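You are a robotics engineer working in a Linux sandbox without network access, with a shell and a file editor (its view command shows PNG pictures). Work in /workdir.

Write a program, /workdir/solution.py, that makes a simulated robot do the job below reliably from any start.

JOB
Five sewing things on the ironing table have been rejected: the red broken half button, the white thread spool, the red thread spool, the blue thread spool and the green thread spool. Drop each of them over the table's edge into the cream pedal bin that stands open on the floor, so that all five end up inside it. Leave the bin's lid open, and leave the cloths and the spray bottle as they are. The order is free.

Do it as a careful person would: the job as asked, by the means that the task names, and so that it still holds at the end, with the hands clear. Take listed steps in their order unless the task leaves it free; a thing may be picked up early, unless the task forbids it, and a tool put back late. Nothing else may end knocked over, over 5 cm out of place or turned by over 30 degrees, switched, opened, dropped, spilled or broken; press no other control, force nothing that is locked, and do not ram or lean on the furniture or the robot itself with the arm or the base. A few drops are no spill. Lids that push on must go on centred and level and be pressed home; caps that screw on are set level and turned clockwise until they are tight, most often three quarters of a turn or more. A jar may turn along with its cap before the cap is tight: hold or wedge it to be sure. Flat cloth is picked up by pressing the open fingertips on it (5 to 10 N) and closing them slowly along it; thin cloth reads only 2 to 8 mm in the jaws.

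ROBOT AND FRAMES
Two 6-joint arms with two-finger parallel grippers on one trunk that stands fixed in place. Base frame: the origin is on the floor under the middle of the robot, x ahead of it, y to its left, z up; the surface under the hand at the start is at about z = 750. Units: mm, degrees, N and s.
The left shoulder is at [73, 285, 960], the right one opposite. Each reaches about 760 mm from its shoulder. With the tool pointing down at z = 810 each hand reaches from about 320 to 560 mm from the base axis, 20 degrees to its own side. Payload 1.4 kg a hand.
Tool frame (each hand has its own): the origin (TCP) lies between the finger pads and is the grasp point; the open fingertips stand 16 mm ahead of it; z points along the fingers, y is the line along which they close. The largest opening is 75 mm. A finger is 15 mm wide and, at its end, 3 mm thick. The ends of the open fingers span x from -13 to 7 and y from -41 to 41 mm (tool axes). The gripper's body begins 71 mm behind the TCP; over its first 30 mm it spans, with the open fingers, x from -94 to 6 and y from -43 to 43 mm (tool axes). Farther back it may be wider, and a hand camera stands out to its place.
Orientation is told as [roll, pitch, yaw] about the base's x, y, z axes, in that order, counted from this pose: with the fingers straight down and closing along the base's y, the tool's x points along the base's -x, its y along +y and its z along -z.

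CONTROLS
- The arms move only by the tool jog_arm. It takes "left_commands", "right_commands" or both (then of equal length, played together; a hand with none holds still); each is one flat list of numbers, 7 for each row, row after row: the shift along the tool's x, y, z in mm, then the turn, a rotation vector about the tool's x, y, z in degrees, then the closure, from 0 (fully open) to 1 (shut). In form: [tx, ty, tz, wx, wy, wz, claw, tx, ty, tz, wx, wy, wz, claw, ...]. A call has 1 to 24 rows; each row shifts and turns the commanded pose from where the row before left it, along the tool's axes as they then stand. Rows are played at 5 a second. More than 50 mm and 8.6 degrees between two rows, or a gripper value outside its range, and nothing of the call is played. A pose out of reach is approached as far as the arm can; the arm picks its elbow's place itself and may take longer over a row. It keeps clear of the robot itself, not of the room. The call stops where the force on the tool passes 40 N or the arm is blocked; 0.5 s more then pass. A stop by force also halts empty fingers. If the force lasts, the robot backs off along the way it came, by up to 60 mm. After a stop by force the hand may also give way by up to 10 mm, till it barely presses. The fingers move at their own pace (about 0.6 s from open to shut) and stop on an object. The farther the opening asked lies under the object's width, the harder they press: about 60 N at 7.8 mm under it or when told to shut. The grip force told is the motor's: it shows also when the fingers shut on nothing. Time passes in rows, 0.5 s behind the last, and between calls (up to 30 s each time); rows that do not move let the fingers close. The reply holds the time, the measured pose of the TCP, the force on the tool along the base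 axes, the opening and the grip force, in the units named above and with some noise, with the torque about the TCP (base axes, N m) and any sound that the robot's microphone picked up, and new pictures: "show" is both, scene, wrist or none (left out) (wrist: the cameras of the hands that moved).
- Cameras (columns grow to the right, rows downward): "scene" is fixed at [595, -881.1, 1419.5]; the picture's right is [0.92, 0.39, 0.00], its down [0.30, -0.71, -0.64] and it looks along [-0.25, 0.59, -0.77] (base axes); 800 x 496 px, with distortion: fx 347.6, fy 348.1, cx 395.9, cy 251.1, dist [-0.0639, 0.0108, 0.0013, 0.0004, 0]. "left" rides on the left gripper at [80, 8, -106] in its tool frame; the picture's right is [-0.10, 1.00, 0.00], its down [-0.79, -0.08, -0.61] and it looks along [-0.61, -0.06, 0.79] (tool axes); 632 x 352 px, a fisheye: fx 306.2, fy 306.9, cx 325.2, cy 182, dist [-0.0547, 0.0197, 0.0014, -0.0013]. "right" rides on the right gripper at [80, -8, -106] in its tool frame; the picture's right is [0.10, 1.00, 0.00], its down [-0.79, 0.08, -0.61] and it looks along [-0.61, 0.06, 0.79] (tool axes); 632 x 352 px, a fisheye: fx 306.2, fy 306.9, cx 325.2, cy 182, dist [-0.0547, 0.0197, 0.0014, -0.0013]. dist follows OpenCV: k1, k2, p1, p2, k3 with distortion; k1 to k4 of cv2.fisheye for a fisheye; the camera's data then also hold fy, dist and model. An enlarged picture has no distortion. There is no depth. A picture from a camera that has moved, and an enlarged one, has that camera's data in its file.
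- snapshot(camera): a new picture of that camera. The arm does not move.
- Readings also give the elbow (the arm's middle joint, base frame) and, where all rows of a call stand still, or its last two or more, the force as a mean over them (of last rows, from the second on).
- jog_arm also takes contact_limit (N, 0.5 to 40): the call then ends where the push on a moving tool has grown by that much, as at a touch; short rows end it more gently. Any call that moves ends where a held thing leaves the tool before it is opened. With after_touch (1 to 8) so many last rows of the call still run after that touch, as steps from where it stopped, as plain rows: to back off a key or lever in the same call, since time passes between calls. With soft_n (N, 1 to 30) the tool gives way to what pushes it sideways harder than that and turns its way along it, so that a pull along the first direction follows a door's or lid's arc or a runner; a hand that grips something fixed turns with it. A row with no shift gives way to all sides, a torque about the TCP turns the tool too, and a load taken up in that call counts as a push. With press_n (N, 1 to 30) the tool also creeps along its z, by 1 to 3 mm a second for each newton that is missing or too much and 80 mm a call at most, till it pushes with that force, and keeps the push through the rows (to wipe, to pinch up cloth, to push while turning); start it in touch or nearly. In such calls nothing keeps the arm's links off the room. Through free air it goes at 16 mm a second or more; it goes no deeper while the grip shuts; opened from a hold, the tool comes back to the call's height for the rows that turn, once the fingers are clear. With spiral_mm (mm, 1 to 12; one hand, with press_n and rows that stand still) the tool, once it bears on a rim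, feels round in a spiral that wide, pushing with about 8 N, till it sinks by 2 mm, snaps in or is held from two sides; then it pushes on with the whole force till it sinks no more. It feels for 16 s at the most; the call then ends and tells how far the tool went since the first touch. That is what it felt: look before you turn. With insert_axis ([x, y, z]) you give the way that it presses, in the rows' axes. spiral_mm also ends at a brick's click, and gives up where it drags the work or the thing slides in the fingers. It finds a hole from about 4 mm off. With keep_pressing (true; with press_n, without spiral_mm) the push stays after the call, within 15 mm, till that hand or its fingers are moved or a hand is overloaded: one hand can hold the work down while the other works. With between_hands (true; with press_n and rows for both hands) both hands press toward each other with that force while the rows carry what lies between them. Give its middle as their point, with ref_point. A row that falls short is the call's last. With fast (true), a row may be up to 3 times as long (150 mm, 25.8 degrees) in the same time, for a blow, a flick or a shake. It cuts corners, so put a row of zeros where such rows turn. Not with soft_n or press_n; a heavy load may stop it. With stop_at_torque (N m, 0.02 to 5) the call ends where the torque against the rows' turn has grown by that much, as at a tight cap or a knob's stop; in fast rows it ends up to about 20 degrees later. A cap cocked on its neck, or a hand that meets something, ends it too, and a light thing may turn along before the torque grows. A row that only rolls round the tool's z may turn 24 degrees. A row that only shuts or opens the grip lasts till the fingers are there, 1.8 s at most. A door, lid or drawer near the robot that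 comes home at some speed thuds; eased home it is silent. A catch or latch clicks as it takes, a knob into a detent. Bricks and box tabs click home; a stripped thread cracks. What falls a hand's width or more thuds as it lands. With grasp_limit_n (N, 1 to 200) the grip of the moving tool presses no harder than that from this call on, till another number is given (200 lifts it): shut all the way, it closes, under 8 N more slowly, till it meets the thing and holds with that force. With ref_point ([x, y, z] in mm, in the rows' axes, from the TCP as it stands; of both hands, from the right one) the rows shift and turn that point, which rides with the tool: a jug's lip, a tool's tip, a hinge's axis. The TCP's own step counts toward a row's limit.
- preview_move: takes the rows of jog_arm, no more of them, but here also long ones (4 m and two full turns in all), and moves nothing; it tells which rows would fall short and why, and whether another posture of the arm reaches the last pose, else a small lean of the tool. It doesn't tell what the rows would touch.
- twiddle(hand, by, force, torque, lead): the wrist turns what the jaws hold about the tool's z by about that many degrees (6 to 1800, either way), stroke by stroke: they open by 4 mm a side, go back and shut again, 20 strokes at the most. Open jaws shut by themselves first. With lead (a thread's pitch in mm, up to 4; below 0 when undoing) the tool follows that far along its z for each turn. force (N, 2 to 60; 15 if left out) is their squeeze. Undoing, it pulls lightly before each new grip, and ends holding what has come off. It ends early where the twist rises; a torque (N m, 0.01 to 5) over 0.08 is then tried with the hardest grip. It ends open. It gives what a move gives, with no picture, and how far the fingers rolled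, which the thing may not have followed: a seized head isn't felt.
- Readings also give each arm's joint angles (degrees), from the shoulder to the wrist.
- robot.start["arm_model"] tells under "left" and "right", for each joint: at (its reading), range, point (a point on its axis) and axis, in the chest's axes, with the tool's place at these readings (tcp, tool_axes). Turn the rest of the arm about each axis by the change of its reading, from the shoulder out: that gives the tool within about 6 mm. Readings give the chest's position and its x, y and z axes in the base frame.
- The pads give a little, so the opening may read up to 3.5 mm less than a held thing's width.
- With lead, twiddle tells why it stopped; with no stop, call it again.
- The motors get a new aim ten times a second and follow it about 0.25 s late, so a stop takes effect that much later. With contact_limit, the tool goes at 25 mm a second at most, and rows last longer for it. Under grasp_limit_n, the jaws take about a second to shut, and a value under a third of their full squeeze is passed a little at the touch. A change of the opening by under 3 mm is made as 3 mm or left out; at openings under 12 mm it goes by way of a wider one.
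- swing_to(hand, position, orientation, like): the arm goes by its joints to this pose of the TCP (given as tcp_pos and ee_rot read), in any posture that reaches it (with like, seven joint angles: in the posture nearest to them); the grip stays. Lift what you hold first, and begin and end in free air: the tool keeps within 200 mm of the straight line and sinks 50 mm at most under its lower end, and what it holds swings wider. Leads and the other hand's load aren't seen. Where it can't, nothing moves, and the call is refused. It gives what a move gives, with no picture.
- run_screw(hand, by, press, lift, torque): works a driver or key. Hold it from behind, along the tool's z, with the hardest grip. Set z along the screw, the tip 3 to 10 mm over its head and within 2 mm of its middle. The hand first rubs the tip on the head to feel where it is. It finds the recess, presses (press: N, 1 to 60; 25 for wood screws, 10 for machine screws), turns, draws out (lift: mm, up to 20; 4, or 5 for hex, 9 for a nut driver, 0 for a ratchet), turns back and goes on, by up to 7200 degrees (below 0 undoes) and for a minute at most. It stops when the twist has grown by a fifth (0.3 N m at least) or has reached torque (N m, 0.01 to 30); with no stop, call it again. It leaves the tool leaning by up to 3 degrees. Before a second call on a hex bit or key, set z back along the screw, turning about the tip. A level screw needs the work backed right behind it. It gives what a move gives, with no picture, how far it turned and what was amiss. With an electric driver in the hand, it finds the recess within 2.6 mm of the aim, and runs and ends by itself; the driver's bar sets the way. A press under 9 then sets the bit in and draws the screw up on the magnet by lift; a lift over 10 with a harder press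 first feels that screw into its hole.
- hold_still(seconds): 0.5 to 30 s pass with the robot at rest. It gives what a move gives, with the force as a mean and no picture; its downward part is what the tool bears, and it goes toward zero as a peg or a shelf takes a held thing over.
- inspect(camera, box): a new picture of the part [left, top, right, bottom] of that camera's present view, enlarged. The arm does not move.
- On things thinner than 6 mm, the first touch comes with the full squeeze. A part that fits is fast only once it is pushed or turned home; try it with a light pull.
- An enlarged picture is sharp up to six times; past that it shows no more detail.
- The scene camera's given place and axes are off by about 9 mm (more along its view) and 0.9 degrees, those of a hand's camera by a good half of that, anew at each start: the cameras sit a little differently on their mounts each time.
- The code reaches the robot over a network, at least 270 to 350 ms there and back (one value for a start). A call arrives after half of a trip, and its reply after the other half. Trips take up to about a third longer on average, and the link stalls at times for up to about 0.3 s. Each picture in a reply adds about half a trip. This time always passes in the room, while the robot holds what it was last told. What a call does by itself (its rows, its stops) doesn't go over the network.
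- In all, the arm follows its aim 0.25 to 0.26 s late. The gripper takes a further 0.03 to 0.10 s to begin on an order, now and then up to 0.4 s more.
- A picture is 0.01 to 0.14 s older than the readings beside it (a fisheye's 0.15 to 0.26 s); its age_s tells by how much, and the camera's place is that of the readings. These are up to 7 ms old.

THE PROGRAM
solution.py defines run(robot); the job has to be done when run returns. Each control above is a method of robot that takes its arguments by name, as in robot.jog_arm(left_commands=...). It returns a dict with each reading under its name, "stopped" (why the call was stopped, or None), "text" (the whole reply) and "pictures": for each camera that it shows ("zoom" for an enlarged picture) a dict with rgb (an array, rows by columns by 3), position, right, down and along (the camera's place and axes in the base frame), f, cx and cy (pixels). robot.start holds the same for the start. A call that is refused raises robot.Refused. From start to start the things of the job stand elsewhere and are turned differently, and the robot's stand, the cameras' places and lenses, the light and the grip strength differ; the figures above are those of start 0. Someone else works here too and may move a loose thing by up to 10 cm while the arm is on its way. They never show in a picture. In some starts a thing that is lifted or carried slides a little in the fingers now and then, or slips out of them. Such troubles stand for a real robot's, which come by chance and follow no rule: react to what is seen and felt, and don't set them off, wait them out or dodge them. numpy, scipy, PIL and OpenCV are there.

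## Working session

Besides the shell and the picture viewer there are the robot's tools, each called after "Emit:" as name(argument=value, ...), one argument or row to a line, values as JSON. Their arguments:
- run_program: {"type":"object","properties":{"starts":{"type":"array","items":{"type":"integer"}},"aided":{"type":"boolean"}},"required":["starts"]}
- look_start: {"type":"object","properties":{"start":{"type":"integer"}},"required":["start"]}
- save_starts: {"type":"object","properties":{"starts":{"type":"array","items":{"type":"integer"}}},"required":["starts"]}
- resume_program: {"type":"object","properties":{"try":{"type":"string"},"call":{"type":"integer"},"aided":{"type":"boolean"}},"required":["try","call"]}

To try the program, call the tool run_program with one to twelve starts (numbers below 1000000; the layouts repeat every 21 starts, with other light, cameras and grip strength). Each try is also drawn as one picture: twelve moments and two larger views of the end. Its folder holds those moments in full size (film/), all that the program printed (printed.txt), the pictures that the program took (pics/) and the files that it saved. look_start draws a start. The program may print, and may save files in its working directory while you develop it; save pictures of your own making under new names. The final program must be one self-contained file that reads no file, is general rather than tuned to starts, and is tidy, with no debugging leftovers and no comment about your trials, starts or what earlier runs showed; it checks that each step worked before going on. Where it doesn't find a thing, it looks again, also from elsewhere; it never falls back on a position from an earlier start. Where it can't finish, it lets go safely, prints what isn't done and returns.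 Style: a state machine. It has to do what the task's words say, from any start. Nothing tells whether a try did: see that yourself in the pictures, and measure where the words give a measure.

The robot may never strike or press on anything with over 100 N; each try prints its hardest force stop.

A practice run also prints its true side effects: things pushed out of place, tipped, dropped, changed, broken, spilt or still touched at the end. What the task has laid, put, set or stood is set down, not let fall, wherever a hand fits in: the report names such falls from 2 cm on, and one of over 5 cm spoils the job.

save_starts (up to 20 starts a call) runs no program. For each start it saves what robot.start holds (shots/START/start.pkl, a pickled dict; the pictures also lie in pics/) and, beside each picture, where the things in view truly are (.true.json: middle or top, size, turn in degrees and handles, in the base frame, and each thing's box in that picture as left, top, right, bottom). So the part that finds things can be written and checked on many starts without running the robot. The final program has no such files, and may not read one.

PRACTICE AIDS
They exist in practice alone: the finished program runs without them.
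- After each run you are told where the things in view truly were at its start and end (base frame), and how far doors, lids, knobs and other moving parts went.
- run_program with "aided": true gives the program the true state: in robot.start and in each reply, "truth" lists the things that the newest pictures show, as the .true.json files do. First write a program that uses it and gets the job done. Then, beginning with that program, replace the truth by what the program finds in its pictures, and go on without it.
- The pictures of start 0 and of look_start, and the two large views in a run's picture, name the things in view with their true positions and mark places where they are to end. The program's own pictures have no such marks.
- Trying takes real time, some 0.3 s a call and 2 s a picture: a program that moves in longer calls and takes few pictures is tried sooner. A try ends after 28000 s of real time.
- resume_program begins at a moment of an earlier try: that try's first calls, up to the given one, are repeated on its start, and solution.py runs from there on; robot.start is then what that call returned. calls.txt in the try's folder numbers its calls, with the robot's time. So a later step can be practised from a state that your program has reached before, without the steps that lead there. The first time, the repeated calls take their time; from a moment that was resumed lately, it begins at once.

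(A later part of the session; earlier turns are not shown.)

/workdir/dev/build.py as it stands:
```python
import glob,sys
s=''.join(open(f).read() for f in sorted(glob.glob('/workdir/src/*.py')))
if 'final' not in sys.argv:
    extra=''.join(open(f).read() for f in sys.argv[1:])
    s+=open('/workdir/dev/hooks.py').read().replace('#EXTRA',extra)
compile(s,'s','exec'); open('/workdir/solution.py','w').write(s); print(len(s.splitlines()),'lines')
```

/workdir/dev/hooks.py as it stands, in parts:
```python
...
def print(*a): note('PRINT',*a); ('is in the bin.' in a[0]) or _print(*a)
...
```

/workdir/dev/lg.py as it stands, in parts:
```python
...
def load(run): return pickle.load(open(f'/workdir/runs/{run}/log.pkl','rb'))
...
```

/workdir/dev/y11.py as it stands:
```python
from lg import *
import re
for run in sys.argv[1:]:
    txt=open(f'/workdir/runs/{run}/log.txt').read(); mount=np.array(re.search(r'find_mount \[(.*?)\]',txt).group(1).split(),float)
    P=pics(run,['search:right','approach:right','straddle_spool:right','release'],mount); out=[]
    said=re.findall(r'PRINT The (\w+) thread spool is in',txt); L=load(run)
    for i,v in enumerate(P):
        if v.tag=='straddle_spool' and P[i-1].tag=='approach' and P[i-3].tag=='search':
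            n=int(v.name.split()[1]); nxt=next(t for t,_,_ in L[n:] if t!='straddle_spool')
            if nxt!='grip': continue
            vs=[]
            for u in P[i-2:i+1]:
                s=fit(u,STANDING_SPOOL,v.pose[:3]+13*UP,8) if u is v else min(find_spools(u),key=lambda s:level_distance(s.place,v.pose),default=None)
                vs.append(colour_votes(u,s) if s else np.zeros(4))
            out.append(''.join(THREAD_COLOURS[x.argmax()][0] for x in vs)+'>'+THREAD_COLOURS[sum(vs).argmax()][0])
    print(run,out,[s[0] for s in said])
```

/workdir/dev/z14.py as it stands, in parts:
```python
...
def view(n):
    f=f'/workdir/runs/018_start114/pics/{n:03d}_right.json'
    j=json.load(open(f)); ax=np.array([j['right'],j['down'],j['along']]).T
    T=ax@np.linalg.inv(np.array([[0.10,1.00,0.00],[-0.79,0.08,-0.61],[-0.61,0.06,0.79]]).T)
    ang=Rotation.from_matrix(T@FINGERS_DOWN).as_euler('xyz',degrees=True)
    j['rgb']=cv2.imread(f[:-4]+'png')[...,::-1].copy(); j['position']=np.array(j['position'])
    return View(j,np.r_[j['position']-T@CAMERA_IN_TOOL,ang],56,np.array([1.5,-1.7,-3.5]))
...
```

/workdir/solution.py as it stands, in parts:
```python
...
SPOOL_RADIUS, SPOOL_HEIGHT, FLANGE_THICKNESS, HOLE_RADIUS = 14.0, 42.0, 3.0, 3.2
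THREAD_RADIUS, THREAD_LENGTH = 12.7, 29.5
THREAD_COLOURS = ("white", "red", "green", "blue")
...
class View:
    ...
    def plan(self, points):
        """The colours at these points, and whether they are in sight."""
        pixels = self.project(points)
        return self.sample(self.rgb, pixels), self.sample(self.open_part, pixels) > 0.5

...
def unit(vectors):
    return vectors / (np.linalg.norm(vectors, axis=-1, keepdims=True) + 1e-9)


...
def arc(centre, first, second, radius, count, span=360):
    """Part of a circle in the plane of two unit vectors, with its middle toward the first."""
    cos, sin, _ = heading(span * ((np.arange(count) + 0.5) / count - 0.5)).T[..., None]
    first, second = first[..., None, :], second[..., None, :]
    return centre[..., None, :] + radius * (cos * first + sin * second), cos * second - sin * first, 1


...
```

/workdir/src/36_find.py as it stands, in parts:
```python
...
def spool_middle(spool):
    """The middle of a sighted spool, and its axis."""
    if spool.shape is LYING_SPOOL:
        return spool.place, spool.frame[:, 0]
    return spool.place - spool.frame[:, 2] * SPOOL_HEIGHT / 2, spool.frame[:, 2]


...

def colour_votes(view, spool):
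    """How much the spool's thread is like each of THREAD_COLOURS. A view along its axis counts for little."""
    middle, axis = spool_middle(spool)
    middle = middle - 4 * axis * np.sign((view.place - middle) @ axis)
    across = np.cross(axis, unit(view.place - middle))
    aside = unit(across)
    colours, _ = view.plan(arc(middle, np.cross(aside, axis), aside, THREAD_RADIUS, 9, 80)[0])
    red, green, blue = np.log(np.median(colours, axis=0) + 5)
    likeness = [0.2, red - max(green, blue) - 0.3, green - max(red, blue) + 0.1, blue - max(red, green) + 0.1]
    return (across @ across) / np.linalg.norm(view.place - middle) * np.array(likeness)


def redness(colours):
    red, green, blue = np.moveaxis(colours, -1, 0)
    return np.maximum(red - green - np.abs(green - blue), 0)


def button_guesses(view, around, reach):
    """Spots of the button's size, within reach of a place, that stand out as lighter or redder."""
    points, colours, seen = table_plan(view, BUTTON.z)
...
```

```bash
cd /workdir/dev; cat > y13.py <<'E'
import pickle,numpy as np
np.set_printoptions(precision=2,suppress=True,linewidth=200)
R=pickle.load(open('col.pkl','rb'))
for white in (0.2,0.15,0.1,0.05,0.0):
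  bad=[]
  for run,G in R.items():
    s=''
    for g in G:
        r,gr,b=np.log(g[:,:3]+5).T
        L=np.array([white+0*r,r-np.maximum(gr,b)-0.3,gr-np.maximum(r,b)+0.1,b-np.maximum(r,gr)+0.1])
        s+='wrgb'[(L*g[:,6]/g[:,7]).sum(1).argmax()]
    if len(set(s))<len(s): bad.append((run,s))
  print(white,bad)
for run,G in list(R.items())[:20]:
    print(run,' | '.join(str((g[-1,:3]).round().astype(int))+str((g[-1,3:6]).round().astype(int))+' %.2f'%g[-1,6] for g in G))
E
python y13.py
```

```text
0.2 [('014_start50', 'rwgw'), ('020_start156', 'brww'), ('020_start177', 'wbrw'), ('020_start198', 'brww')]
0.15 [('020_start156', 'brww'), ('020_start177', 'wbrw')]
0.1 [('020_start156', 'brww'), ('020_start177', 'wbrw')]
0.05 [('020_start156', 'brgg'), ('020_start177', 'wbrw')]
0.0 [('019_start114', 'brgg'), ('020_start156', 'brgg')]
014_start43 [31 47 21][121 108  90] 0.27 | [63 15 10][135 115 104] 0.79 | [26 32 49][133 120 102] 0.33 | [138 118  99][150 139 120] 0.27
014_start45 [18 22 34][92 75 58] 0.33 | [56  9  3][105  86  68] 0.38 | [88 71 53][104  91  71] 0.23 | [21 33 10][93 79 61] 0.35
014_start46 [37 44 67][164 151 131] 0.26 | [34 53 24][150 139 118] 0.34 | [167  41  34][241 243 239] 0.50 | [132 116  97][169 152 129] 0.20
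014_start50 [68 12  5][120  99  79] 0.41 | [24 21 28][93 77 61] 0.22 | [28 38 14][112  88  71] 0.27 | [101  79  59][125 105  84] 0.28
015_start42 [53  8  4][109  91  75] 0.65 | [14 19 31][120 101  83] 0.64 | [18 29 10][82 70 57] 0.29 | [65 52 41][107  96  78] 0.35
015_start44 [17 22 34][88 77 64] 0.26 | [88 74 61][110 104  88] 0.31 | [26 40 19][73 64 52] 0.24 | [60 13  9][88 78 64] 0.19
015_start47 [44  5  2][85 71 55] 0.38 | [12 15 24][73 57 47] 0.34 | [70 57 42][103  88  70] 0.24 | [22 31 10][90 76 61] 0.27
015_start53 [57 10  7][91 82 69] 0.24 | [21 22 34][85 77 66] 0.22 | [21 30 12][71 64 55] 0.18 | [73 60 48][95 84 70] 0.25
015_start56 [78 18 13][121 103  85] 0.27 | [39 47 25][141 127 107] 0.18 | [32 37 54][131 113  94] 0.25 | [113  94  75][133 111  92] 0.25
019_start114 [22 24 35][103  93  74] 0.20 | [61 15  9][121 110  89] 0.25 | [147 137 113][144 130 107] 0.01 | [22 31 11][80 70 56] 0.20
019_start135 [24 25 36][111  94  76] 0.23 | [27 36 15][95 80 64] 0.19 | [65 12  8][111  93  75] 0.24
020_start135 [22 25 36][108  92  73] 0.24 | [28 37 14][103  88  71] 0.13 | [65 12  8][129 112  89] 0.22 | [114  91  70][107  90  72] 0.15
020_start156 [25 26 38][112  99  85] 0.27 | [67 18 13][128 116 100] 0.18 | [238 236 227][254 254 252] 0.17 | [41 42 29][98 87 76] 0.16
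020_start177 [35 33 17][107  85  66] 0.19 | [23 24 35][108  85  65] 0.26 | [74 14  7][149 121  93] 0.23 | [103  77  57][140 109  87] 0.09
020_start198 [21 25 38][100  92  75] 0.25 | [64 15  9][126 118  99] 0.24 | [118 103  86][103  93  76] 0.19 | [29 33 17][92 85 71] 0.19
027_start42 [55 11  7][109  91  75] 0.64 | [15 18 29][96 82 67] 0.37 | [17 30  9][83 72 58] 0.30 | [64 52 41][94 82 67] 0.34
027_start43 [83 19 14][160 135 123] 0.74 | [30 37 57][149 134 115] 0.33 | [32 48 22][126 114  96] 0.26 | [136 117  97][149 136 115] 0.28
027_start46 [32 40 62][155 140 120] 0.28 | [35 54 24][151 141 121] 0.34 | [171  39  32][254 255 254] 0.47 | [131 114  96][159 144 124] 0.21
027_start56 [88 20 13][139 118  98] 0.26 | [26 40 15][106  87  74] 0.27 | [31 33 51][146 126 108] 0.25 | [110  89  73][133 112  91] 0.25
030_start135 [200 192 174][249 245 230] 0.01
```

```bash
cd /workdir/dev; cat > y13.py <<'E'
import pickle,numpy as np
np.set_printoptions(precision=2,suppress=True,linewidth=200)
R=pickle.load(open('col.pkl','rb'))
for white in (0.6,0.7,0.8,0.9,1.0):
  bad=[]; margin=[]
  for run,G in R.items():
    s=''
    for g in G:
        rel=np.log(g[:,:3]+5)-np.log(g[:,3:6]+5)
        r,gr,b=rel.T
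        L=np.array([white+rel.min(1),r-np.maximum(gr,b),gr-np.maximum(r,b),b-np.maximum(r,gr)])
        w=g[:,6]/g[:,7]; v=(L*w).sum(1)/w.sum()
        s+='wrgb'[v.argmax()]; margin.append(np.diff(np.sort(v))[-1])
    if len(set(s))<len(s): bad.append((run,s))
  print(white,bad,np.sort(margin)[:6])
E
python y13.py
```

```text
0.6 [('014_start45', 'brrg'), ('014_start50', 'rbgr'), ('015_start42', 'rbgr'), ('015_start44', 'brgr'), ('015_start47', 'rbrg'), ('015_start53', 'rbgr'), ('027_start42', 'rbgr')] [0.04 0.06 0.07 0.08 0.08 0.13]
0.7 [('014_start50', 'rbgr'), ('015_start42', 'rbgr'), ('015_start44', 'brgr'), ('015_start47', 'rbrg'), ('015_start53', 'rbgr'), ('027_start42', 'rbgr')] [0.02 0.03 0.06 0.08 0.14 0.16]
0.8 [('015_start42', 'rbgr'), ('015_start47', 'rbrg'), ('027_start42', 'rbgr')] [0.02 0.04 0.07 0.08 0.09 0.12]
0.9 [('015_start42', 'rbgr')] [0.01 0.02 0.08 0.11 0.12 0.14]
1.0 [] [0.01 0.02 0.11 0.12 0.22 0.24]
```

```bash
cd /workdir/dev; cat > y13.py <<'E'
import pickle,numpy as np
np.set_printoptions(precision=2,suppress=True,linewidth=200)
R=pickle.load(open('col.pkl','rb'))
def test(name,f):
  bad=[]; margin=[]
  for run,G in R.items():
    s=''
    for g in G:
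        w=g[:,6]/g[:,7]; v=(f(g)*w).sum(1)/w.sum()
        s+='wrgb'[v.argmax()]; margin.append(np.diff(np.sort(v))[-1])
    if len(set(s))<len(s): bad.append((run,s))
  print(name,bad,np.sort(margin)[:6])
for white in (0.9,1.0,1.1):
 for dr in (0,0.2,0.4):
  for dg in (0,0.1,.2):
    def f(g):
        rel=np.log(g[:,:3]+5)-np.log(g[:,3:6]+5); r,gr,b=rel.T
        return np.array([white+rel.min(1),r-np.maximum(gr,b)-dr,gr-np.maximum(r,b)+dg,b-np.maximum(r,gr)])
    test((white,dr,dg),f)
for white in (0.1,0.15):
 for k in (0.2,0.4):
    def f(g):
        l=np.log(g[:,:3]+5); r,gr,b=l.T
        return np.array([white+k*(l.min(1)-3.6),r-np.maximum(gr,b)-.3,gr-np.maximum(r,b)+.1,b-np.maximum(r,gr)+.1])
    test(('abs',white,k),f)
E
python y13.py
```

```text
(0.9, 0, 0) [('015_start42', 'rbgr')] [0.01 0.02 0.08 0.11 0.12 0.14]
(0.9, 0, 0.1) [('015_start42', 'rbgr')] [0.01 0.02 0.08 0.12 0.14 0.17]
(0.9, 0, 0.2) [('015_start42', 'rbgr')] [0.01 0.02 0.08 0.12 0.14 0.17]
(0.9, 0.2, 0) [] [0.11 0.12 0.21 0.22 0.32 0.34]
(0.9, 0.2, 0.1) [] [0.1  0.11 0.13 0.21 0.27 0.27]
(0.9, 0.2, 0.2) [] [0.   0.01 0.03 0.17 0.17 0.18]
(0.9, 0.4, 0) [] [0.11 0.2  0.21 0.23 0.37 0.37]
(0.9, 0.4, 0.1) [] [0.1  0.11 0.13 0.21 0.27 0.27]
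(0.9, 0.4, 0.2) [] [0.   0.01 0.03 0.17 0.17 0.18]
(1.0, 0, 0) [] [0.01 0.02 0.11 0.12 0.22 0.24]
(1.0, 0, 0.1) [] [0.02 0.11 0.11 0.12 0.22 0.24]
(1.0, 0, 0.2) [] [0.02 0.11 0.12 0.21 0.22 0.24]
(1.0, 0.2, 0) [] [0.01 0.22 0.3  0.31 0.32 0.33]
(1.0, 0.2, 0.1) [] [0.11 0.2  0.21 0.23 0.37 0.37]
(1.0, 0.2, 0.2) [] [0.1  0.11 0.13 0.21 0.27 0.27]
(1.0, 0.4, 0) [] [0.01 0.3  0.3  0.31 0.33 0.33]
(1.0, 0.4, 0.1) [] [0.11 0.2  0.21 0.23 0.37 0.37]
(1.0, 0.4, 0.2) [] [0.1  0.11 0.13 0.21 0.27 0.27]
(1.1, 0, 0) [('020_start156', 'brww')] [0.09 0.12 0.2  0.21 0.22 0.23]
(1.1, 0, 0.1) [] [0.01 0.12 0.21 0.22 0.3  0.32]
(1.1, 0, 0.2) [] [0.11 0.12 0.21 0.22 0.32 0.34]
(1.1, 0.2, 0) [('020_start156', 'brww')] [0.09 0.2  0.23 0.32 0.32 0.41]
(1.1, 0.2, 0.1) [] [0.01 0.3  0.3  0.31 0.33 0.33]
(1.1, 0.2, 0.2) [] [0.11 0.2  0.21 0.23 0.37 0.37]
(1.1, 0.4, 0) [('020_start156', 'brww')] [0.09 0.2  0.23 0.32 0.4  0.41]
(1.1, 0.4, 0.1) [] [0.01 0.3  0.3  0.31 0.33 0.33]
(1.1, 0.4, 0.2) [] [0.11 0.2  0.21 0.23 0.37 0.37]
('abs', 0.1, 0.2) [('020_start177', 'wbrw')] [0.   0.01 0.1  0.13 0.16 0.23]
('abs', 0.1, 0.4) [] [0.   0.07 0.14 0.19 0.19 0.27]
('abs', 0.15, 0.2) [('020_start156', 'brww'), ('020_start177', 'wbrw')] [0.05 0.05 0.06 0.08 0.11 0.21]
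('abs', 0.15, 0.4) [('020_start156', 'brww')] [0.02 0.05 0.09 0.14 0.14 0.22]
```

```bash
cd /workdir/dev; cat ed.py; cat > edit.py <<'E'
from ed import *
import re
s=open('/workdir/src/36_find.py').read()
a=s.index('def colour_votes'); b=s.index('def redness')
new='''def colour_votes(view, spool):
    """How much the thread, set against the white flange, is like each of THREAD_COLOURS.

    A view along the spool's axis counts for little.
    """
    middle, axis = spool_middle(spool)
    axis = axis * np.sign((view.place - middle) @ axis)
    across = np.cross(axis, unit(view.place - middle))
    aside = unit(across)
    thread = arc(middle - 4 * axis, np.cross(aside, axis), aside, THREAD_RADIUS, 9, 80)[0]
    flange = arc(middle + axis * SPOOL_HEIGHT / 2, np.cross(aside, axis), aside, 8.5, 12)[0]
    colour, white = (np.median(view.plan(points)[0], axis=0) + 5 for points in (thread, flange))
    red, green, blue = np.log(colour / white)
    likeness = [min(red, green, blue) + 1, red - max(green, blue) - 0.3,
                green - max(red, blue) + 0.1, blue - max(red, green)]
    return (across @ across) / np.linalg.norm(view.place - middle) * np.array(likeness)


'''
open('/workdir/src/36_find.py','w').write(s[:a]+new+s[b:])
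E
python edit.py; python build.py final; awk 'length>110{print FNR}' ../solution.py; time python y11.py 020_start156 020_start177 015_start42; cp ../solution.py final_v4.py; rm -rf /workdir/__pycache__
```

```text
import glob
def _find(a):
    F=[(p,open(p).read()) for p in sorted(glob.glob('/workdir/src/*.py'))]
    hits=[(p,s) for p,s in F if a in s]
    assert len(hits)==1 and hits[0][1].count(a)==1,(a,[(p,s.count(a)) for p,s in hits]); return hits[0]
def sub(f,*pairs):
    for a,b in zip(pairs[::2],pairs[1::2]):
        p,s=_find(a); open(p,'w').write(s.replace(a,b))
def between(f,a,b,new):
    p,s=_find(a); i=s.index(a); j=s.index(b,i+1) if b else len(s); open(p,'w').write(s[:i]+new+s[j:])
1343 lines
020_start156 ['bbb>b', 'rrr>r', 'www>w', 'ggg>g'] ['b', 'r', 'w', 'g']
020_start177 ['ggg>g', 'bbb>b', 'rrr>r', 'www>w'] ['w', 'b', 'r', 'g']
015_start42 ['rrr>r', 'bbb>b', 'ggg>g', 'rrw>w'] ['r', 'b', 'g', 'w']
real	1m14.010s
user	1m13.388s
sys	0m1.072s
```

Emit:
run_program(
  starts=[138,139,140,141,142,143,144,145,155,158,161,261],
  aided=false,
)

```text
start 138: the program ran to its end; ended at 438 s after 178 calls; force stops 0; side effects: none; picture: runs/031_start138/film.png
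truly, at the start (base frame, mm): thread spool middle [374.0, -139.0, 771.0], turned 126.0 degrees; pedal bin middle [233.0, -643.0, 172.0], turned -23.0 degrees; thread spool middle [351.0, -295.0, 771.0], turned -30.0 degrees; thread spool middle [401.0, -46.0, 771.0], turned -143.0 degrees; thread spool middle [320.0, -58.0, 771.0], turned -100.0 degrees; broken half button middle [350.0, -15.0, 752.0], turned -52.0 degrees; water spray bottle trigger middle [375.0, -467.0, 930.0], turned to -0.0 degrees (shut 0.0, open 20.0); water spray bottle middle [354.0, -445.0, 862.0], turned 135.0 degrees; yellow duster middle [434.0, -363.0, 753.0], its own corners [[438.0, -263.0, 753.0], [339.0, -358.0, 754.0], [430.0, -460.0, 753.0], [529.0, -365.0, 755.0]], 100% lying open; blue tray cloth middle [525.0, -474.0, 752.0], its own corners [[544.0, -359.0, 751.0], [535.0, -368.0, 752.0], [542.0, -368.0, 753.0], [548.0, -372.0, 753.0]], 26% lying open; handkerchief middle [637.0, -248.0, 751.0], its own corners [[640.0, -68.0, 751.0], [466.0, -229.0, 752.0], [628.0, -411.0, 752.0], [803.0, -249.0, 751.0]], 100% lying open
truly, at the end (base frame, mm): thread spool middle [330.0, -631.0, 38.0], turned 18.0 degrees; pedal bin middle [233.0, -643.0, 172.0], turned -23.0 degrees; thread spool middle [294.0, -628.0, 38.0], turned 11.0 degrees; thread spool middle [302.0, -706.0, 38.0], turned -117.0 degrees; thread spool middle [161.0, -591.0, 38.0], turned 34.0 degrees; broken half button middle [230.0, -635.0, 26.0], turned -106.0 degrees; water spray bottle trigger middle [375.0, -467.0, 930.0], turned to -0.0 degrees (shut 0.0, open 20.0); water spray bottle middle [354.0, -445.0, 862.0], turned 135.0 degrees; yellow duster middle [434.0, -363.0, 753.0], its own corners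 [[438.0, -263.0, 753.0], [339.0, -358.0, 754.0], [430.0, -460.0, 753.0], [529.0, -365.0, 755.0]], 100% lying open; blue tray cloth middle [525.0, -474.0, 752.0], its own corners [[544.0, -359.0, 751.0], [535.0, -368.0, 752.0], [542.0, -368.0, 753.0], [548.0, -372.0, 753.0]], 26% lying open
truly, parts that move: water spray bottle trigger turns from 0 (shut) to 20 (open) degrees: -0 at the start, -0 to -0 on the way, -0 at the end; pedal bin lid turns from 0 (shut) to 94 (open) degrees: 94 at the start, 94 to 94 on the way, 94 at the end; pedal turns from 0 (shut) to 6 (open) degrees: -0 at the start, -0 to -0 on the way, -0 at the end
The blue thread spool is in the bin.
The green thread spool is in the bin.
The white thread spool is in the bin.
The red thread spool is in the bin.
The red half button is in the bin.
All five things are in the bin.

start 139: the program ran to its end; ended at 374 s after 153 calls; force stops 0; side effects: none; picture: runs/031_start139/film.png
truly, at the start (base frame, mm): thread spool middle [430.0, -218.0, 771.0], turned 153.0 degrees; pedal bin middle [310.0, -554.0, 172.0], turned 134.0 degrees; thread spool middle [429.0, -147.0, 771.0], turned 58.0 degrees; thread spool middle [469.0, 6.0, 771.0], turned 176.0 degrees; thread spool middle [351.0, -181.0, 771.0], turned 159.0 degrees; broken half button middle [421.0, -82.0, 752.0], turned 1.0 degrees; water spray bottle trigger middle [446.0, -396.0, 930.0], turned to -0.0 degrees (shut 0.0, open 20.0); water spray bottle middle [424.0, -375.0, 862.0], turned 135.0 degrees; yellow duster middle [505.0, -293.0, 753.0], its own corners [[509.0, -192.0, 753.0], [409.0, -287.0, 754.0], [501.0, -389.0, 753.0], [600.0, -294.0, 755.0]], 100% lying open; blue tray cloth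 middle [596.0, -403.0, 752.0], its own corners [[615.0, -288.0, 751.0], [606.0, -297.0, 752.0], [613.0, -297.0, 753.0], [619.0, -301.0, 753.0]], 26% lying open
truly, at the end (base frame, mm): thread spool middle [333.0, -611.0, 38.0], turned 87.0 degrees; pedal bin middle [310.0, -554.0, 172.0], turned 134.0 degrees; thread spool middle [390.0, -615.0, 45.0], turned 136.0 degrees; thread spool middle [296.0, -473.0, 38.0], turned 19.0 degrees; thread spool middle [399.0, -563.0, 38.0], turned -29.0 degrees; broken half button middle [305.0, -567.0, 26.0], turned -135.0 degrees; water spray bottle trigger middle [446.0, -396.0, 930.0], turned to -0.0 degrees (shut 0.0, open 20.0); water spray bottle middle [424.0, -375.0, 862.0], turned 135.0 degrees; yellow duster middle [505.0, -293.0, 753.0], its own corners [[509.0, -192.0, 753.0], [409.0, -287.0, 754.0], [501.0, -389.0, 753.0], [600.0, -294.0, 755.0]], 100% lying open
truly, parts that move: water spray bottle trigger turns from 0 (shut) to 20 (open) degrees: -0 at the start, -0 to -0 on the way, -0 at the end; pedal bin lid turns from 0 (shut) to 94 (open) degrees: 94 at the start, 94 to 94 on the way, 94 at the end; pedal turns from 0 (shut) to 6 (open) degrees: -0 at the start, -0 to -0 on the way, -0 at the end
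The blue thread spool is in the bin.
The red thread spool is in the bin.
The green thread spool is in the bin.
The white thread spool is in the bin.
The red half button is in the bin.
All five things are in the bin.

start 140: the program ran to its end; ended at 411 s after 148 calls; force stops 0; side effects: none; picture: runs/031_start140/film.png
truly, at the start (base frame, mm): thread spool middle [339.0, -389.0, 771.0], turned 145.0 degrees; pedal bin middle [312.0, -588.0, 172.0], turned 31.0 degrees; thread spool middle [448.0, -149.0, 771.0], turned -128.0 degrees; thread spool middle [331.0, -274.0, 771.0], turned -142.0 degrees; thread spool middle [241.0, -274.0, 771.0], turned 168.0 degrees; broken half button middle [361.0, -224.0, 752.0], turned -68.0 degrees; water spray bottle trigger middle [411.0, -503.0, 930.0], turned to -0.0 degrees (shut 0.0, open 20.0); water spray bottle middle [389.0, -481.0, 862.0], turned 135.0 degrees; yellow duster middle [470.0, -399.0, 753.0], its own corners [[473.0, -298.0, 753.0], [374.0, -393.0, 754.0], [465.0, -496.0, 753.0], [565.0, -401.0, 755.0]], 100% lying open; blue tray cloth middle [560.0, -509.0, 752.0], its own corners [[579.0, -394.0, 751.0], [571.0, -403.0, 752.0], [578.0, -403.0, 753.0], [583.0, -407.0, 753.0]], 26% lying open
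truly, at the end (base frame, mm): thread spool middle [291.0, -620.0, 38.0], turned 78.0 degrees; pedal bin middle [312.0, -588.0, 172.0], turned 31.0 degrees; thread spool middle [266.0, -654.0, 38.0], turned -23.0 degrees; thread spool middle [288.0, -587.0, 38.0], turned -91.0 degrees; thread spool middle [389.0, -548.0, 38.0], turned 15.0 degrees; broken half button middle [344.0, -498.0, 26.0], turned 67.0 degrees; water spray bottle trigger middle [411.0, -503.0, 930.0], turned to -0.0 degrees (shut 0.0, open 20.0); water spray bottle middle [389.0, -481.0, 862.0], turned 135.0 degrees; yellow duster middle [470.0, -399.0, 753.0], its own corners [[473.0, -298.0, 753.0], [374.0, -393.0, 754.0], [465.0, -496.0, 753.0], [565.0, -401.0, 755.0]], 100% lying open; blue tray cloth middle [560.0, -509.0, 752.0], its own corners [[579.0, -394.0, 751.0], [571.0, -403.0, 752.0], [578.0, -403.0, 753.0], [583.0, -407.0, 753.0]], 26% lying open
truly, parts that move: water spray bottle trigger turns from 0 (shut) to 20 (open) degrees: -0 at the start, -0 to -0 on the way, -0 at the end; pedal bin lid turns from 0 (shut) to 94 (open) degrees: 94 at the start, 94 to 94 on the way, 94 at the end; pedal turns from 0 (shut) to 6 (open) degrees: -0 at the start, -0 to -0 on the way, -0 at the end
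The red thread spool is in the bin.
The green thread spool is in the bin.
The blue thread spool is in the bin.
The white thread spool is in the bin.
The red half button is in the bin.
All five things are in the bin.

start 141: the program ran to its end; ended at 381 s after 150 calls; force stops 0; side effects: none; picture: runs/031_start141/film.png
truly, at the start (base frame, mm): thread spool middle [316.0, -210.0, 771.0], turned 42.0 degrees; pedal bin middle [283.0, -642.0, 172.0], turned -31.0 degrees; thread spool middle [387.0, -322.0, 771.0], turned -171.0 degrees; thread spool middle [286.0, -155.0, 771.0], turned -114.0 degrees; thread spool middle [444.0, -168.0, 771.0], turned 21.0 degrees; broken half button middle [282.0, -284.0, 752.0], turned -176.0 degrees; water spray bottle trigger middle [446.0, -467.0, 930.0], turned to -0.0 degrees (shut 0.0, open 20.0); water spray bottle middle [424.0, -445.0, 862.0], turned 135.0 degrees; yellow duster middle [505.0, -363.0, 753.0], its own corners [[509.0, -263.0, 753.0], [409.0, -358.0, 754.0], [500.0, -460.0, 753.0], [600.0, -365.0, 755.0]], 100% lying open; blue tray cloth middle [596.0, -474.0, 752.0], its own corners [[615.0, -359.0, 751.0], [606.0, -368.0, 752.0], [613.0, -368.0, 753.0], [619.0, -372.0, 753.0]], 26% lying open
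truly, at the end (base frame, mm): thread spool middle [213.0, -629.0, 38.0], turned 78.0 degrees; pedal bin middle [283.0, -642.0, 172.0], turned -31.0 degrees; thread spool middle [284.0, -671.0, 45.0], turned 91.0 degrees; thread spool middle [304.0, -707.0, 38.0], turned 36.0 degrees; thread spool middle [369.0, -662.0, 38.0], turned -121.0 degrees; broken half button middle [203.0, -580.0, 26.0], turned -136.0 degrees; water spray bottle trigger middle [446.0, -467.0, 930.0], turned to -0.0 degrees (shut 0.0, open 20.0); water spray bottle middle [424.0, -445.0, 862.0], turned 135.0 degrees; yellow duster middle [505.0, -363.0, 753.0], its own corners [[509.0, -263.0, 753.0], [409.0, -358.0, 754.0], [500.0, -460.0, 753.0], [600.0, -365.0, 755.0]], 100% lying open
truly, parts that move: water spray bottle trigger turns from 0 (shut) to 20 (open) degrees: -0 at the start, -0 to -0 on the way, -0 at the end; pedal bin lid turns from 0 (shut) to 94 (open) degrees: 94 at the start, 94 to 94 on the way, 94 at the end; pedal turns from 0 (shut) to 6 (open) degrees: -0 at the start, -0 to -0 on the way, -0 at the end
The blue thread spool is in the bin.
The green thread spool is in the bin.
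approach: the thing is not where it was seen
The white thread spool is in the bin.
The red thread spool is in the bin.
The red half button is in the bin.
All five things are in the bin.

start 142: the program ran to its end; ended at 379 s after 153 calls; force stops 0; side effects: none; picture: runs/031_start142/film.png
truly, at the start (base frame, mm): thread spool middle [409.0, -155.0, 771.0], turned 77.0 degrees; pedal bin middle [269.0, -569.0, 172.0], turned -90.0 degrees; thread spool middle [485.0, -173.0, 771.0], turned 126.0 degrees; thread spool middle [531.0, -35.0, 771.0], turned -165.0 degrees; thread spool middle [366.0, -219.0, 771.0], turned -48.0 degrees; broken half button middle [314.0, -144.0, 752.0], turned 18.0 degrees; water spray bottle trigger middle [446.0, -396.0, 930.0], turned to -0.0 degrees (shut 0.0, open 20.0); water spray bottle middle [424.0, -375.0, 862.0], turned 135.0 degrees; yellow duster middle [505.0, -293.0, 753.0], its own corners [[509.0, -192.0, 753.0], [409.0, -287.0, 754.0], [500.0, -390.0, 753.0], [600.0, -295.0, 755.0]], 100% lying open; blue tray cloth middle [596.0, -403.0, 752.0], its own corners [[615.0, -288.0, 751.0], [606.0, -297.0, 752.0], [613.0, -297.0, 753.0], [619.0, -301.0, 753.0]], 26% lying open
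truly, at the end (base frame, mm): thread spool middle [354.0, -535.0, 38.0], turned 141.0 degrees; pedal bin middle [269.0, -569.0, 172.0], turned -90.0 degrees; thread spool middle [334.0, -511.0, 38.0], turned -42.0 degrees; thread spool middle [275.0, -499.0, 38.0], turned -18.0 degrees; thread spool middle [301.0, -571.0, 38.0], turned -59.0 degrees; broken half button middle [253.0, -566.0, 26.0], turned 173.0 degrees; water spray bottle trigger middle [446.0, -396.0, 930.0], turned to -0.0 degrees (shut 0.0, open 20.0); water spray bottle middle [424.0, -375.0, 862.0], turned 135.0 degrees; yellow duster middle [505.0, -293.0, 753.0], its own corners [[509.0, -192.0, 753.0], [409.0, -287.0, 754.0], [500.0, -390.0, 753.0], [600.0, -295.0, 755.0]], 100% lying open
truly, parts that move: water spray bottle trigger turns from 0 (shut) to 20 (open) degrees: -0 at the start, -0 to -0 on the way, -0 at the end; pedal bin lid turns from 0 (shut) to 94 (open) degrees: 94 at the start, 94 to 94 on the way, 94 at the end; pedal turns from 0 (shut) to 6 (open) degrees: -0 at the start, -0 to -0 on the way, -0 at the end
The blue thread spool is in the bin.
The white thread spool is in the bin.
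The red thread spool is in the bin.
The green thread spool is in the bin.
The red half button is in the bin.
All five things are in the bin.

start 143: the program ran to its end; ended at 395 s after 154 calls; force stops 0; side effects: none; picture: runs/031_start143/film.png
truly, at the start (base frame, mm): thread spool middle [402.0, -244.0, 771.0], turned 157.0 degrees; pedal bin middle [300.0, -585.0, 172.0], turned -96.0 degrees; thread spool middle [455.0, -27.0, 771.0], turned 48.0 degrees; thread spool middle [579.0, -36.0, 771.0], turned -59.0 degrees; thread spool middle [315.0, -126.0, 771.0], turned -14.0 degrees; broken half button middle [417.0, 35.0, 752.0], turned -142.0 degrees; water spray bottle trigger middle [411.0, -432.0, 930.0], turned to -0.0 degrees (shut 0.0, open 20.0); water spray bottle middle [389.0, -410.0, 862.0], turned 135.0 degrees; yellow duster middle [470.0, -328.0, 753.0], its own corners [[474.0, -227.0, 753.0], [374.0, -322.0, 754.0], [465.0, -425.0, 753.0], [565.0, -330.0, 755.0]], 100% lying open; blue tray cloth middle [560.0, -438.0, 752.0], its own corners [[579.0, -324.0, 751.0], [571.0, -332.0, 752.0], [578.0, -333.0, 753.0], [583.0, -337.0, 753.0]], 26% lying open
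truly, at the end (base frame, mm): thread spool middle [355.0, -615.0, 38.0], turned 2.0 degrees; pedal bin middle [300.0, -585.0, 172.0], turned -96.0 degrees; thread spool middle [357.0, -662.0, 45.0], turned -153.0 degrees; thread spool middle [292.0, -572.0, 45.0], turned -176.0 degrees; thread spool middle [329.0, -675.0, 45.0], turned -118.0 degrees; broken half button middle [300.0, -633.0, 26.0], turned -113.0 degrees; water spray bottle trigger middle [411.0, -432.0, 930.0], turned to -0.0 degrees (shut 0.0, open 20.0); water spray bottle middle [389.0, -410.0, 862.0], turned 135.0 degrees; yellow duster middle [470.0, -328.0, 753.0], its own corners [[474.0, -227.0, 753.0], [374.0, -322.0, 754.0], [465.0, -425.0, 753.0], [565.0, -330.0, 755.0]], 100% lying open; blue tray cloth middle [560.0, -438.0, 752.0], its own corners [[579.0, -324.0, 751.0], [571.0, -332.0, 752.0], [578.0, -333.0, 753.0], [583.0, -337.0, 753.0]], 26% lying open
truly, parts that move: water spray bottle trigger turns from 0 (shut) to 20 (open) degrees: -0 at the start, -0 to -0 on the way, -0 at the end; pedal bin lid turns from 0 (shut) to 94 (open) degrees: 94 at the start, 94 to 94 on the way, 94 at the end; pedal turns from 0 (shut) to 6 (open) degrees: -0 at the start, -0 to -0 on the way, -0 at the end
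The blue thread spool is in the bin.
The red thread spool is in the bin.
The green thread spool is in the bin.
The white thread spool is in the bin.
The red half button is in the bin.
All five things are in the bin.

start 144: the program ran to its end; ended at 405 s after 172 calls; force stops 0; side effects: none; picture: runs/031_start144/film.png
truly, at the start (base frame, mm): thread spool middle [310.0, -206.0, 771.0], turned -131.0 degrees; pedal bin middle [285.0, -561.0, 172.0], turned 105.0 degrees; thread spool middle [506.0, -37.0, 771.0], turned -177.0 degrees; thread spool middle [414.0, -53.0, 771.0], turned -97.0 degrees; thread spool middle [327.0, -143.0, 771.0], turned -168.0 degrees; broken half button middle [324.0, -101.0, 752.0], turned 32.0 degrees; water spray bottle trigger middle [411.0, -432.0, 930.0], turned to -0.0 degrees (shut 0.0, open 20.0); water spray bottle middle [389.0, -410.0, 862.0], turned 135.0 degrees; yellow duster middle [470.0, -328.0, 753.0], its own corners [[473.0, -227.0, 753.0], [374.0, -322.0, 754.0], [465.0, -425.0, 753.0], [565.0, -330.0, 755.0]], 100% lying open; blue tray cloth middle [560.0, -438.0, 752.0], its own corners [[579.0, -324.0, 751.0], [571.0, -332.0, 752.0], [578.0, -333.0, 753.0], [583.0, -337.0, 753.0]], 26% lying open; handkerchief middle [672.0, -213.0, 751.0], its own corners [[676.0, -33.0, 751.0], [502.0, -194.0, 752.0], [664.0, -375.0, 752.0], [838.0, -214.0, 751.0]], 100% lying open
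truly, at the end (base frame, mm): thread spool middle [341.0, -602.0, 38.0], turned 9.0 degrees; pedal bin middle [285.0, -561.0, 172.0], turned 105.0 degrees; thread spool middle [261.0, -485.0, 45.0], turned -22.0 degrees; thread spool middle [374.0, -599.0, 45.0], turned -54.0 degrees; thread spool middle [351.0, -638.0, 45.0], turned -61.0 degrees; broken half button middle [304.0, -559.0, 26.0], turned -149.0 degrees; water spray bottle trigger middle [411.0, -432.0, 930.0], turned to -0.0 degrees (shut 0.0, open 20.0); water spray bottle middle [389.0, -410.0, 862.0], turned 135.0 degrees; yellow duster middle [470.0, -328.0, 753.0], its own corners [[473.0, -227.0, 753.0], [374.0, -322.0, 754.0], [465.0, -425.0, 753.0], [565.0, -330.0, 755.0]], 100% lying open; blue tray cloth middle [560.0, -438.0, 752.0], its own corners [[579.0, -324.0, 751.0], [571.0, -332.0, 752.0], [578.0, -333.0, 753.0], [583.0, -337.0, 753.0]], 26% lying open
truly, parts that move: water spray bottle trigger turns from 0 (shut) to 20 (open) degrees: -0 at the start, -0 to -0 on the way, -0 at the end; pedal bin lid turns from 0 (shut) to 94 (open) degrees: 94 at the start, 94 to 94 on the way, 94 at the end; pedal turns from 0 (shut) to 6 (open) degrees: -0 at the start, -0 to -0 on the way, -0 at the end
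The red thread spool is in the bin.
The blue thread spool is in the bin.
The green thread spool is in the bin.
The white thread spool is in the bin.
The red half button is in the bin.
All five things are in the bin.

start 145: the program ran to its end; ended at 499 s after 205 calls; force stops 0; side effects: none; picture: runs/031_start145/film.png
truly, at the start (base frame, mm): thread spool middle [465.0, 18.0, 771.0], turned -124.0 degrees; pedal bin middle [583.0, -255.0, 172.0], turned -103.0 degrees; thread spool middle [386.0, 163.0, 771.0], turned 162.0 degrees; thread spool middle [285.0, 150.0, 771.0], turned 115.0 degrees; thread spool middle [383.0, 6.0, 771.0], turned -130.0 degrees; broken half button middle [378.0, 190.0, 752.0], turned 168.0 degrees; yellow duster middle [564.0, 0.0, 753.0], its own corners [[496.0, 74.0, 753.0], [492.0, -64.0, 754.0], [629.0, -72.0, 753.0], [633.0, 66.0, 755.0]], 100% lying open; handkerchief middle [626.0, 224.0, 751.0], its own corners [[501.0, 355.0, 751.0], [492.0, 117.0, 752.0], [735.0, 104.0, 752.0], [744.0, 341.0, 751.0]], 100% lying open; water spray bottle middle [565.0, -115.0, 862.0], turned 180.0 degrees; water spray bottle trigger middle [596.0, -115.0, 930.0], turned to -0.0 degrees (shut 0.0, open 20.0); blue tray cloth middle [706.0, -14.0, 752.0], its own corners [[638.0, 81.0, 751.0], [639.0, 68.0, 752.0], [644.0, 73.0, 753.0], [651.0, 74.0, 753.0]], 26% lying open
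truly, at the end (base frame, mm): thread spool middle [558.0, -337.0, 38.0], turned 160.0 degrees; pedal bin middle [583.0, -255.0, 172.0], turned -103.0 degrees; thread spool middle [669.0, -247.0, 38.0], turned 87.0 degrees; thread spool middle [551.0, -256.0, 45.0], turned 48.0 degrees; thread spool middle [521.0, -254.0, 45.0], turned -38.0 degrees; broken half button middle [546.0, -259.0, 69.0], turned 163.0 degrees
truly, parts that move: water spray bottle trigger turns from 0 (shut) to 20 (open) degrees: -0 at the start, -0 to -0 on the way, -0 at the end; pedal bin lid turns from 0 (shut) to 94 (open) degrees: 94 at the start, 94 to 94 on the way, 94 at the end; pedal turns from 0 (shut) to 6 (open) degrees: -0 at the start, -0 to -0 on the way, -0 at the end
The blue thread spool is in the bin.
approach: the thing is not where it was seen
The red thread spool is in the bin.
The green thread spool is in the bin.
The white thread spool is in the bin.
straddle_button: the red half button is not between the fingers
straddle_button: the red half button is not between the fingers
The red half button is in the bin.
All five things are in the bin.

start 155: the program ran to its end; ended at 370 s after 146 calls; force stops 0; side effects: none; picture: runs/031_start155/film.png
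truly, at the start (base frame, mm): thread spool middle [347.0, -232.0, 771.0], turned -24.0 degrees; pedal bin middle [296.0, -607.0, 172.0], turned 35.0 degrees; thread spool middle [514.0, -118.0, 771.0], turned 90.0 degrees; thread spool middle [228.0, -206.0, 771.0], turned -41.0 degrees; thread spool middle [293.0, -194.0, 771.0], turned 137.0 degrees; broken half button middle [396.0, -151.0, 752.0], turned -93.0 degrees; water spray bottle trigger middle [411.0, -432.0, 930.0], turned to -0.0 degrees (shut 0.0, open 20.0); water spray bottle middle [389.0, -410.0, 862.0], turned 135.0 degrees; yellow duster middle [470.0, -328.0, 753.0], its own corners [[474.0, -227.0, 753.0], [374.0, -322.0, 754.0], [465.0, -425.0, 753.0], [565.0, -330.0, 755.0]], 100% lying open; blue tray cloth middle [560.0, -438.0, 752.0], its own corners [[579.0, -324.0, 751.0], [571.0, -332.0, 752.0], [578.0, -333.0, 753.0], [583.0, -337.0, 753.0]], 26% lying open
truly, at the end (base frame, mm): thread spool middle [378.0, -612.0, 38.0], turned -80.0 degrees; pedal bin middle [296.0, -607.0, 172.0], turned 35.0 degrees; thread spool middle [249.0, -618.0, 38.0], turned 96.0 degrees; thread spool middle [354.0, -576.0, 45.0], turned -38.0 degrees; thread spool middle [371.0, -667.0, 38.0], turned -51.0 degrees; broken half button middle [287.0, -611.0, 26.0], turned -81.0 degrees; water spray bottle trigger middle [411.0, -432.0, 930.0], turned to -0.0 degrees (shut 0.0, open 20.0); water spray bottle middle [389.0, -410.0, 862.0], turned 135.0 degrees; yellow duster middle [470.0, -328.0, 753.0], its own corners [[474.0, -227.0, 753.0], [374.0, -322.0, 754.0], [465.0, -425.0, 753.0], [565.0, -330.0, 755.0]], 100% lying open; blue tray cloth middle [560.0, -438.0, 752.0], its own corners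 [[579.0, -324.0, 751.0], [571.0, -332.0, 752.0], [578.0, -333.0, 753.0], [583.0, -337.0, 753.0]], 26% lying open
truly, parts that move: water spray bottle trigger turns from 0 (shut) to 20 (open) degrees: -0 at the start, -0 to -0 on the way, -0 at the end; pedal bin lid turns from 0 (shut) to 94 (open) degrees: 94 at the start, 94 to 94 on the way, 94 at the end; pedal turns from 0 (shut) to 6 (open) degrees: -0 at the start, -0 to -0 on the way, -0 at the end
The red thread spool is in the bin.
The blue thread spool is in the bin.
The green thread spool is in the bin.
The white thread spool is in the bin.
The red half button is in the bin.
All five things are in the bin.

start 158: the program ran to its end; ended at 411 s after 152 calls; force stops 0; side effects: none; picture: runs/031_start158/film.png
truly, at the start (base frame, mm): thread spool middle [337.0, -282.0, 771.0], turned 166.0 degrees; pedal bin middle [277.0, -539.0, 172.0], turned 70.0 degrees; thread spool middle [375.0, -189.0, 771.0], turned -62.0 degrees; thread spool middle [265.0, -293.0, 771.0], turned -45.0 degrees; thread spool middle [221.0, -230.0, 771.0], turned -170.0 degrees; broken half button middle [248.0, -154.0, 752.0], turned 27.0 degrees; water spray bottle trigger middle [411.0, -432.0, 930.0], turned to -0.0 degrees (shut 0.0, open 20.0); water spray bottle middle [389.0, -410.0, 862.0], turned 135.0 degrees; yellow duster middle [470.0, -328.0, 753.0], its own corners [[474.0, -227.0, 753.0], [374.0, -322.0, 754.0], [465.0, -425.0, 753.0], [565.0, -330.0, 755.0]], 100% lying open; blue tray cloth middle [560.0, -438.0, 752.0], its own corners [[579.0, -324.0, 751.0], [571.0, -332.0, 752.0], [578.0, -333.0, 753.0], [583.0, -337.0, 753.0]], 26% lying open
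truly, at the end (base frame, mm): thread spool middle [330.0, -609.0, 45.0], turned 109.0 degrees; pedal bin middle [277.0, -539.0, 172.0], turned 70.0 degrees; thread spool middle [267.0, -516.0, 38.0], turned -149.0 degrees; thread spool middle [292.0, -593.0, 38.0], turned -97.0 degrees; thread spool middle [293.0, -628.0, 38.0], turned 9.0 degrees; broken half button middle [286.0, -547.0, 26.0], turned 10.0 degrees; water spray bottle trigger middle [411.0, -432.0, 930.0], turned to -0.0 degrees (shut 0.0, open 20.0); water spray bottle middle [389.0, -410.0, 862.0], turned 135.0 degrees; yellow duster middle [470.0, -328.0, 753.0], its own corners [[474.0, -227.0, 753.0], [374.0, -322.0, 754.0], [465.0, -425.0, 753.0], [565.0, -330.0, 755.0]], 100% lying open; blue tray cloth middle [560.0, -438.0, 752.0], its own corners [[579.0, -324.0, 751.0], [571.0, -332.0, 752.0], [578.0, -333.0, 753.0], [583.0, -337.0, 753.0]], 26% lying open
truly, parts that move: water spray bottle trigger turns from 0 (shut) to 20 (open) degrees: -0 at the start, -0 to -0 on the way, -0 at the end; pedal bin lid turns from 0 (shut) to 94 (open) degrees: 94 at the start, 94 to 94 on the way, 94 at the end; pedal turns from 0 (shut) to 6 (open) degrees: -0 at the start, -0 to -0 on the way, -0 at the end
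The green thread spool is in the bin.
approach: the thing is not where it was seen
The red thread spool is in the bin.
The blue thread spool is in the bin.
The white thread spool is in the bin.
The red half button is in the bin.
All five things are in the bin.

start 161: the program ran to its end; ended at 402 s after 149 calls; force stops 0; side effects: none; picture: runs/031_start161/film.png
truly, at the start (base frame, mm): thread spool middle [339.0, -389.0, 771.0], turned 145.0 degrees; pedal bin middle [312.0, -588.0, 172.0], turned 31.0 degrees; thread spool middle [448.0, -149.0, 771.0], turned -128.0 degrees; thread spool middle [331.0, -274.0, 771.0], turned -142.0 degrees; thread spool middle [241.0, -274.0, 771.0], turned 168.0 degrees; broken half button middle [361.0, -224.0, 752.0], turned -68.0 degrees; water spray bottle middle [389.0, -481.0, 862.0], turned 135.0 degrees; water spray bottle trigger middle [411.0, -503.0, 930.0], turned to -0.0 degrees (shut 0.0, open 20.0); yellow duster middle [470.0, -399.0, 753.0], its own corners [[473.0, -298.0, 753.0], [374.0, -393.0, 754.0], [465.0, -496.0, 753.0], [565.0, -401.0, 755.0]], 100% lying open; blue tray cloth middle [560.0, -509.0, 752.0], its own corners [[579.0, -394.0, 751.0], [571.0, -403.0, 752.0], [578.0, -403.0, 753.0], [583.0, -407.0, 753.0]], 26% lying open
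truly, at the end (base frame, mm): thread spool middle [287.0, -624.0, 38.0], turned 108.0 degrees; pedal bin middle [312.0, -588.0, 172.0], turned 31.0 degrees; thread spool middle [319.0, -670.0, 38.0], turned 171.0 degrees; thread spool middle [330.0, -518.0, 38.0], turned -129.0 degrees; thread spool middle [265.0, -563.0, 38.0], turned -53.0 degrees; broken half button middle [318.0, -614.0, 26.0], turned -61.0 degrees; water spray bottle trigger middle [411.0, -503.0, 930.0], turned to -0.0 degrees (shut 0.0, open 20.0); water spray bottle middle [389.0, -481.0, 862.0], turned 135.0 degrees; yellow duster middle [470.0, -399.0, 753.0], its own corners [[473.0, -298.0, 753.0], [374.0, -393.0, 754.0], [465.0, -496.0, 753.0], [565.0, -401.0, 755.0]], 100% lying open; blue tray cloth middle [560.0, -509.0, 752.0], its own corners [[579.0, -394.0, 751.0], [571.0, -403.0, 752.0], [578.0, -403.0, 753.0], [583.0, -407.0, 753.0]], 26% lying open
truly, parts that move: water spray bottle trigger turns from 0 (shut) to 20 (open) degrees: -0 at the start, -0 to -0 on the way, -0 at the end; pedal bin lid turns from 0 (shut) to 94 (open) degrees: 94 at the start, 94 to 94 on the way, 94 at the end; pedal turns from 0 (shut) to 6 (open) degrees: -0 at the start, -0 to -0 on the way, -0 at the end
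The red thread spool is in the bin.
The green thread spool is in the bin.
The blue thread spool is in the bin.
The white thread spool is in the bin.
The red half button is in the bin.
All five things are in the bin.

start 261: the program ran to its end; ended at 415 s after 154 calls; force stops 0; side effects: none; picture: runs/031_start261/film.png
truly, at the start (base frame, mm): thread spool middle [276.0, -393.0, 771.0], turned 129.0 degrees; pedal bin middle [260.0, -590.0, 172.0], turned 148.0 degrees; thread spool middle [421.0, -203.0, 771.0], turned -161.0 degrees; thread spool middle [299.0, -192.0, 771.0], turned 52.0 degrees; thread spool middle [232.0, -136.0, 771.0], turned 82.0 degrees; broken half button middle [265.0, -162.0, 752.0], turned 49.0 degrees; water spray bottle trigger middle [375.0, -467.0, 930.0], turned to -0.0 degrees (shut 0.0, open 20.0); water spray bottle middle [354.0, -445.0, 862.0], turned 135.0 degrees; yellow duster middle [435.0, -363.0, 753.0], its own corners [[438.0, -263.0, 753.0], [339.0, -357.0, 754.0], [430.0, -460.0, 753.0], [529.0, -365.0, 755.0]], 100% lying open; blue tray cloth middle [525.0, -473.0, 752.0], its own corners [[544.0, -359.0, 751.0], [535.0, -368.0, 752.0], [543.0, -368.0, 753.0], [548.0, -372.0, 753.0]], 26% lying open
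truly, at the end (base frame, mm): thread spool middle [272.0, -596.0, 45.0], turned -1.0 degrees; pedal bin middle [260.0, -590.0, 172.0], turned 148.0 degrees; thread spool middle [341.0, -630.0, 38.0], turned 31.0 degrees; thread spool middle [327.0, -664.0, 45.0], turned 95.0 degrees; thread spool middle [300.0, -610.0, 38.0], turned 160.0 degrees; broken half button middle [366.0, -595.0, 26.0], turned -129.0 degrees; water spray bottle trigger middle [375.0, -467.0, 930.0], turned to -0.0 degrees (shut 0.0, open 20.0); water spray bottle middle [354.0, -445.0, 862.0], turned 135.0 degrees; yellow duster middle [435.0, -363.0, 753.0], its own corners [[438.0, -263.0, 753.0], [339.0, -357.0, 754.0], [430.0, -460.0, 753.0], [529.0, -365.0, 755.0]], 100% lying open; blue tray cloth middle [525.0, -473.0, 752.0], its own corners [[544.0, -359.0, 751.0], [535.0, -368.0, 752.0], [543.0, -368.0, 753.0], [548.0, -372.0, 753.0]], 26% lying open
truly, parts that move: water spray bottle trigger turns from 0 (shut) to 20 (open) degrees: -0 at the start, -0 to -0 on the way, -0 at the end; pedal bin lid turns from 0 (shut) to 94 (open) degrees: 94 at the start, 94 to 94 on the way, 94 at the end; pedal turns from 0 (shut) to 6 (open) degrees: -0 at the start, -0 to -0 on the way, -0 at the end
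The blue thread spool is in the bin.
The red thread spool is in the bin.
approach: the thing is not where it was seen
The white thread spool is in the bin.
The green thread spool is in the bin.
The red half button is in the bin.
All five things are in the bin.
```

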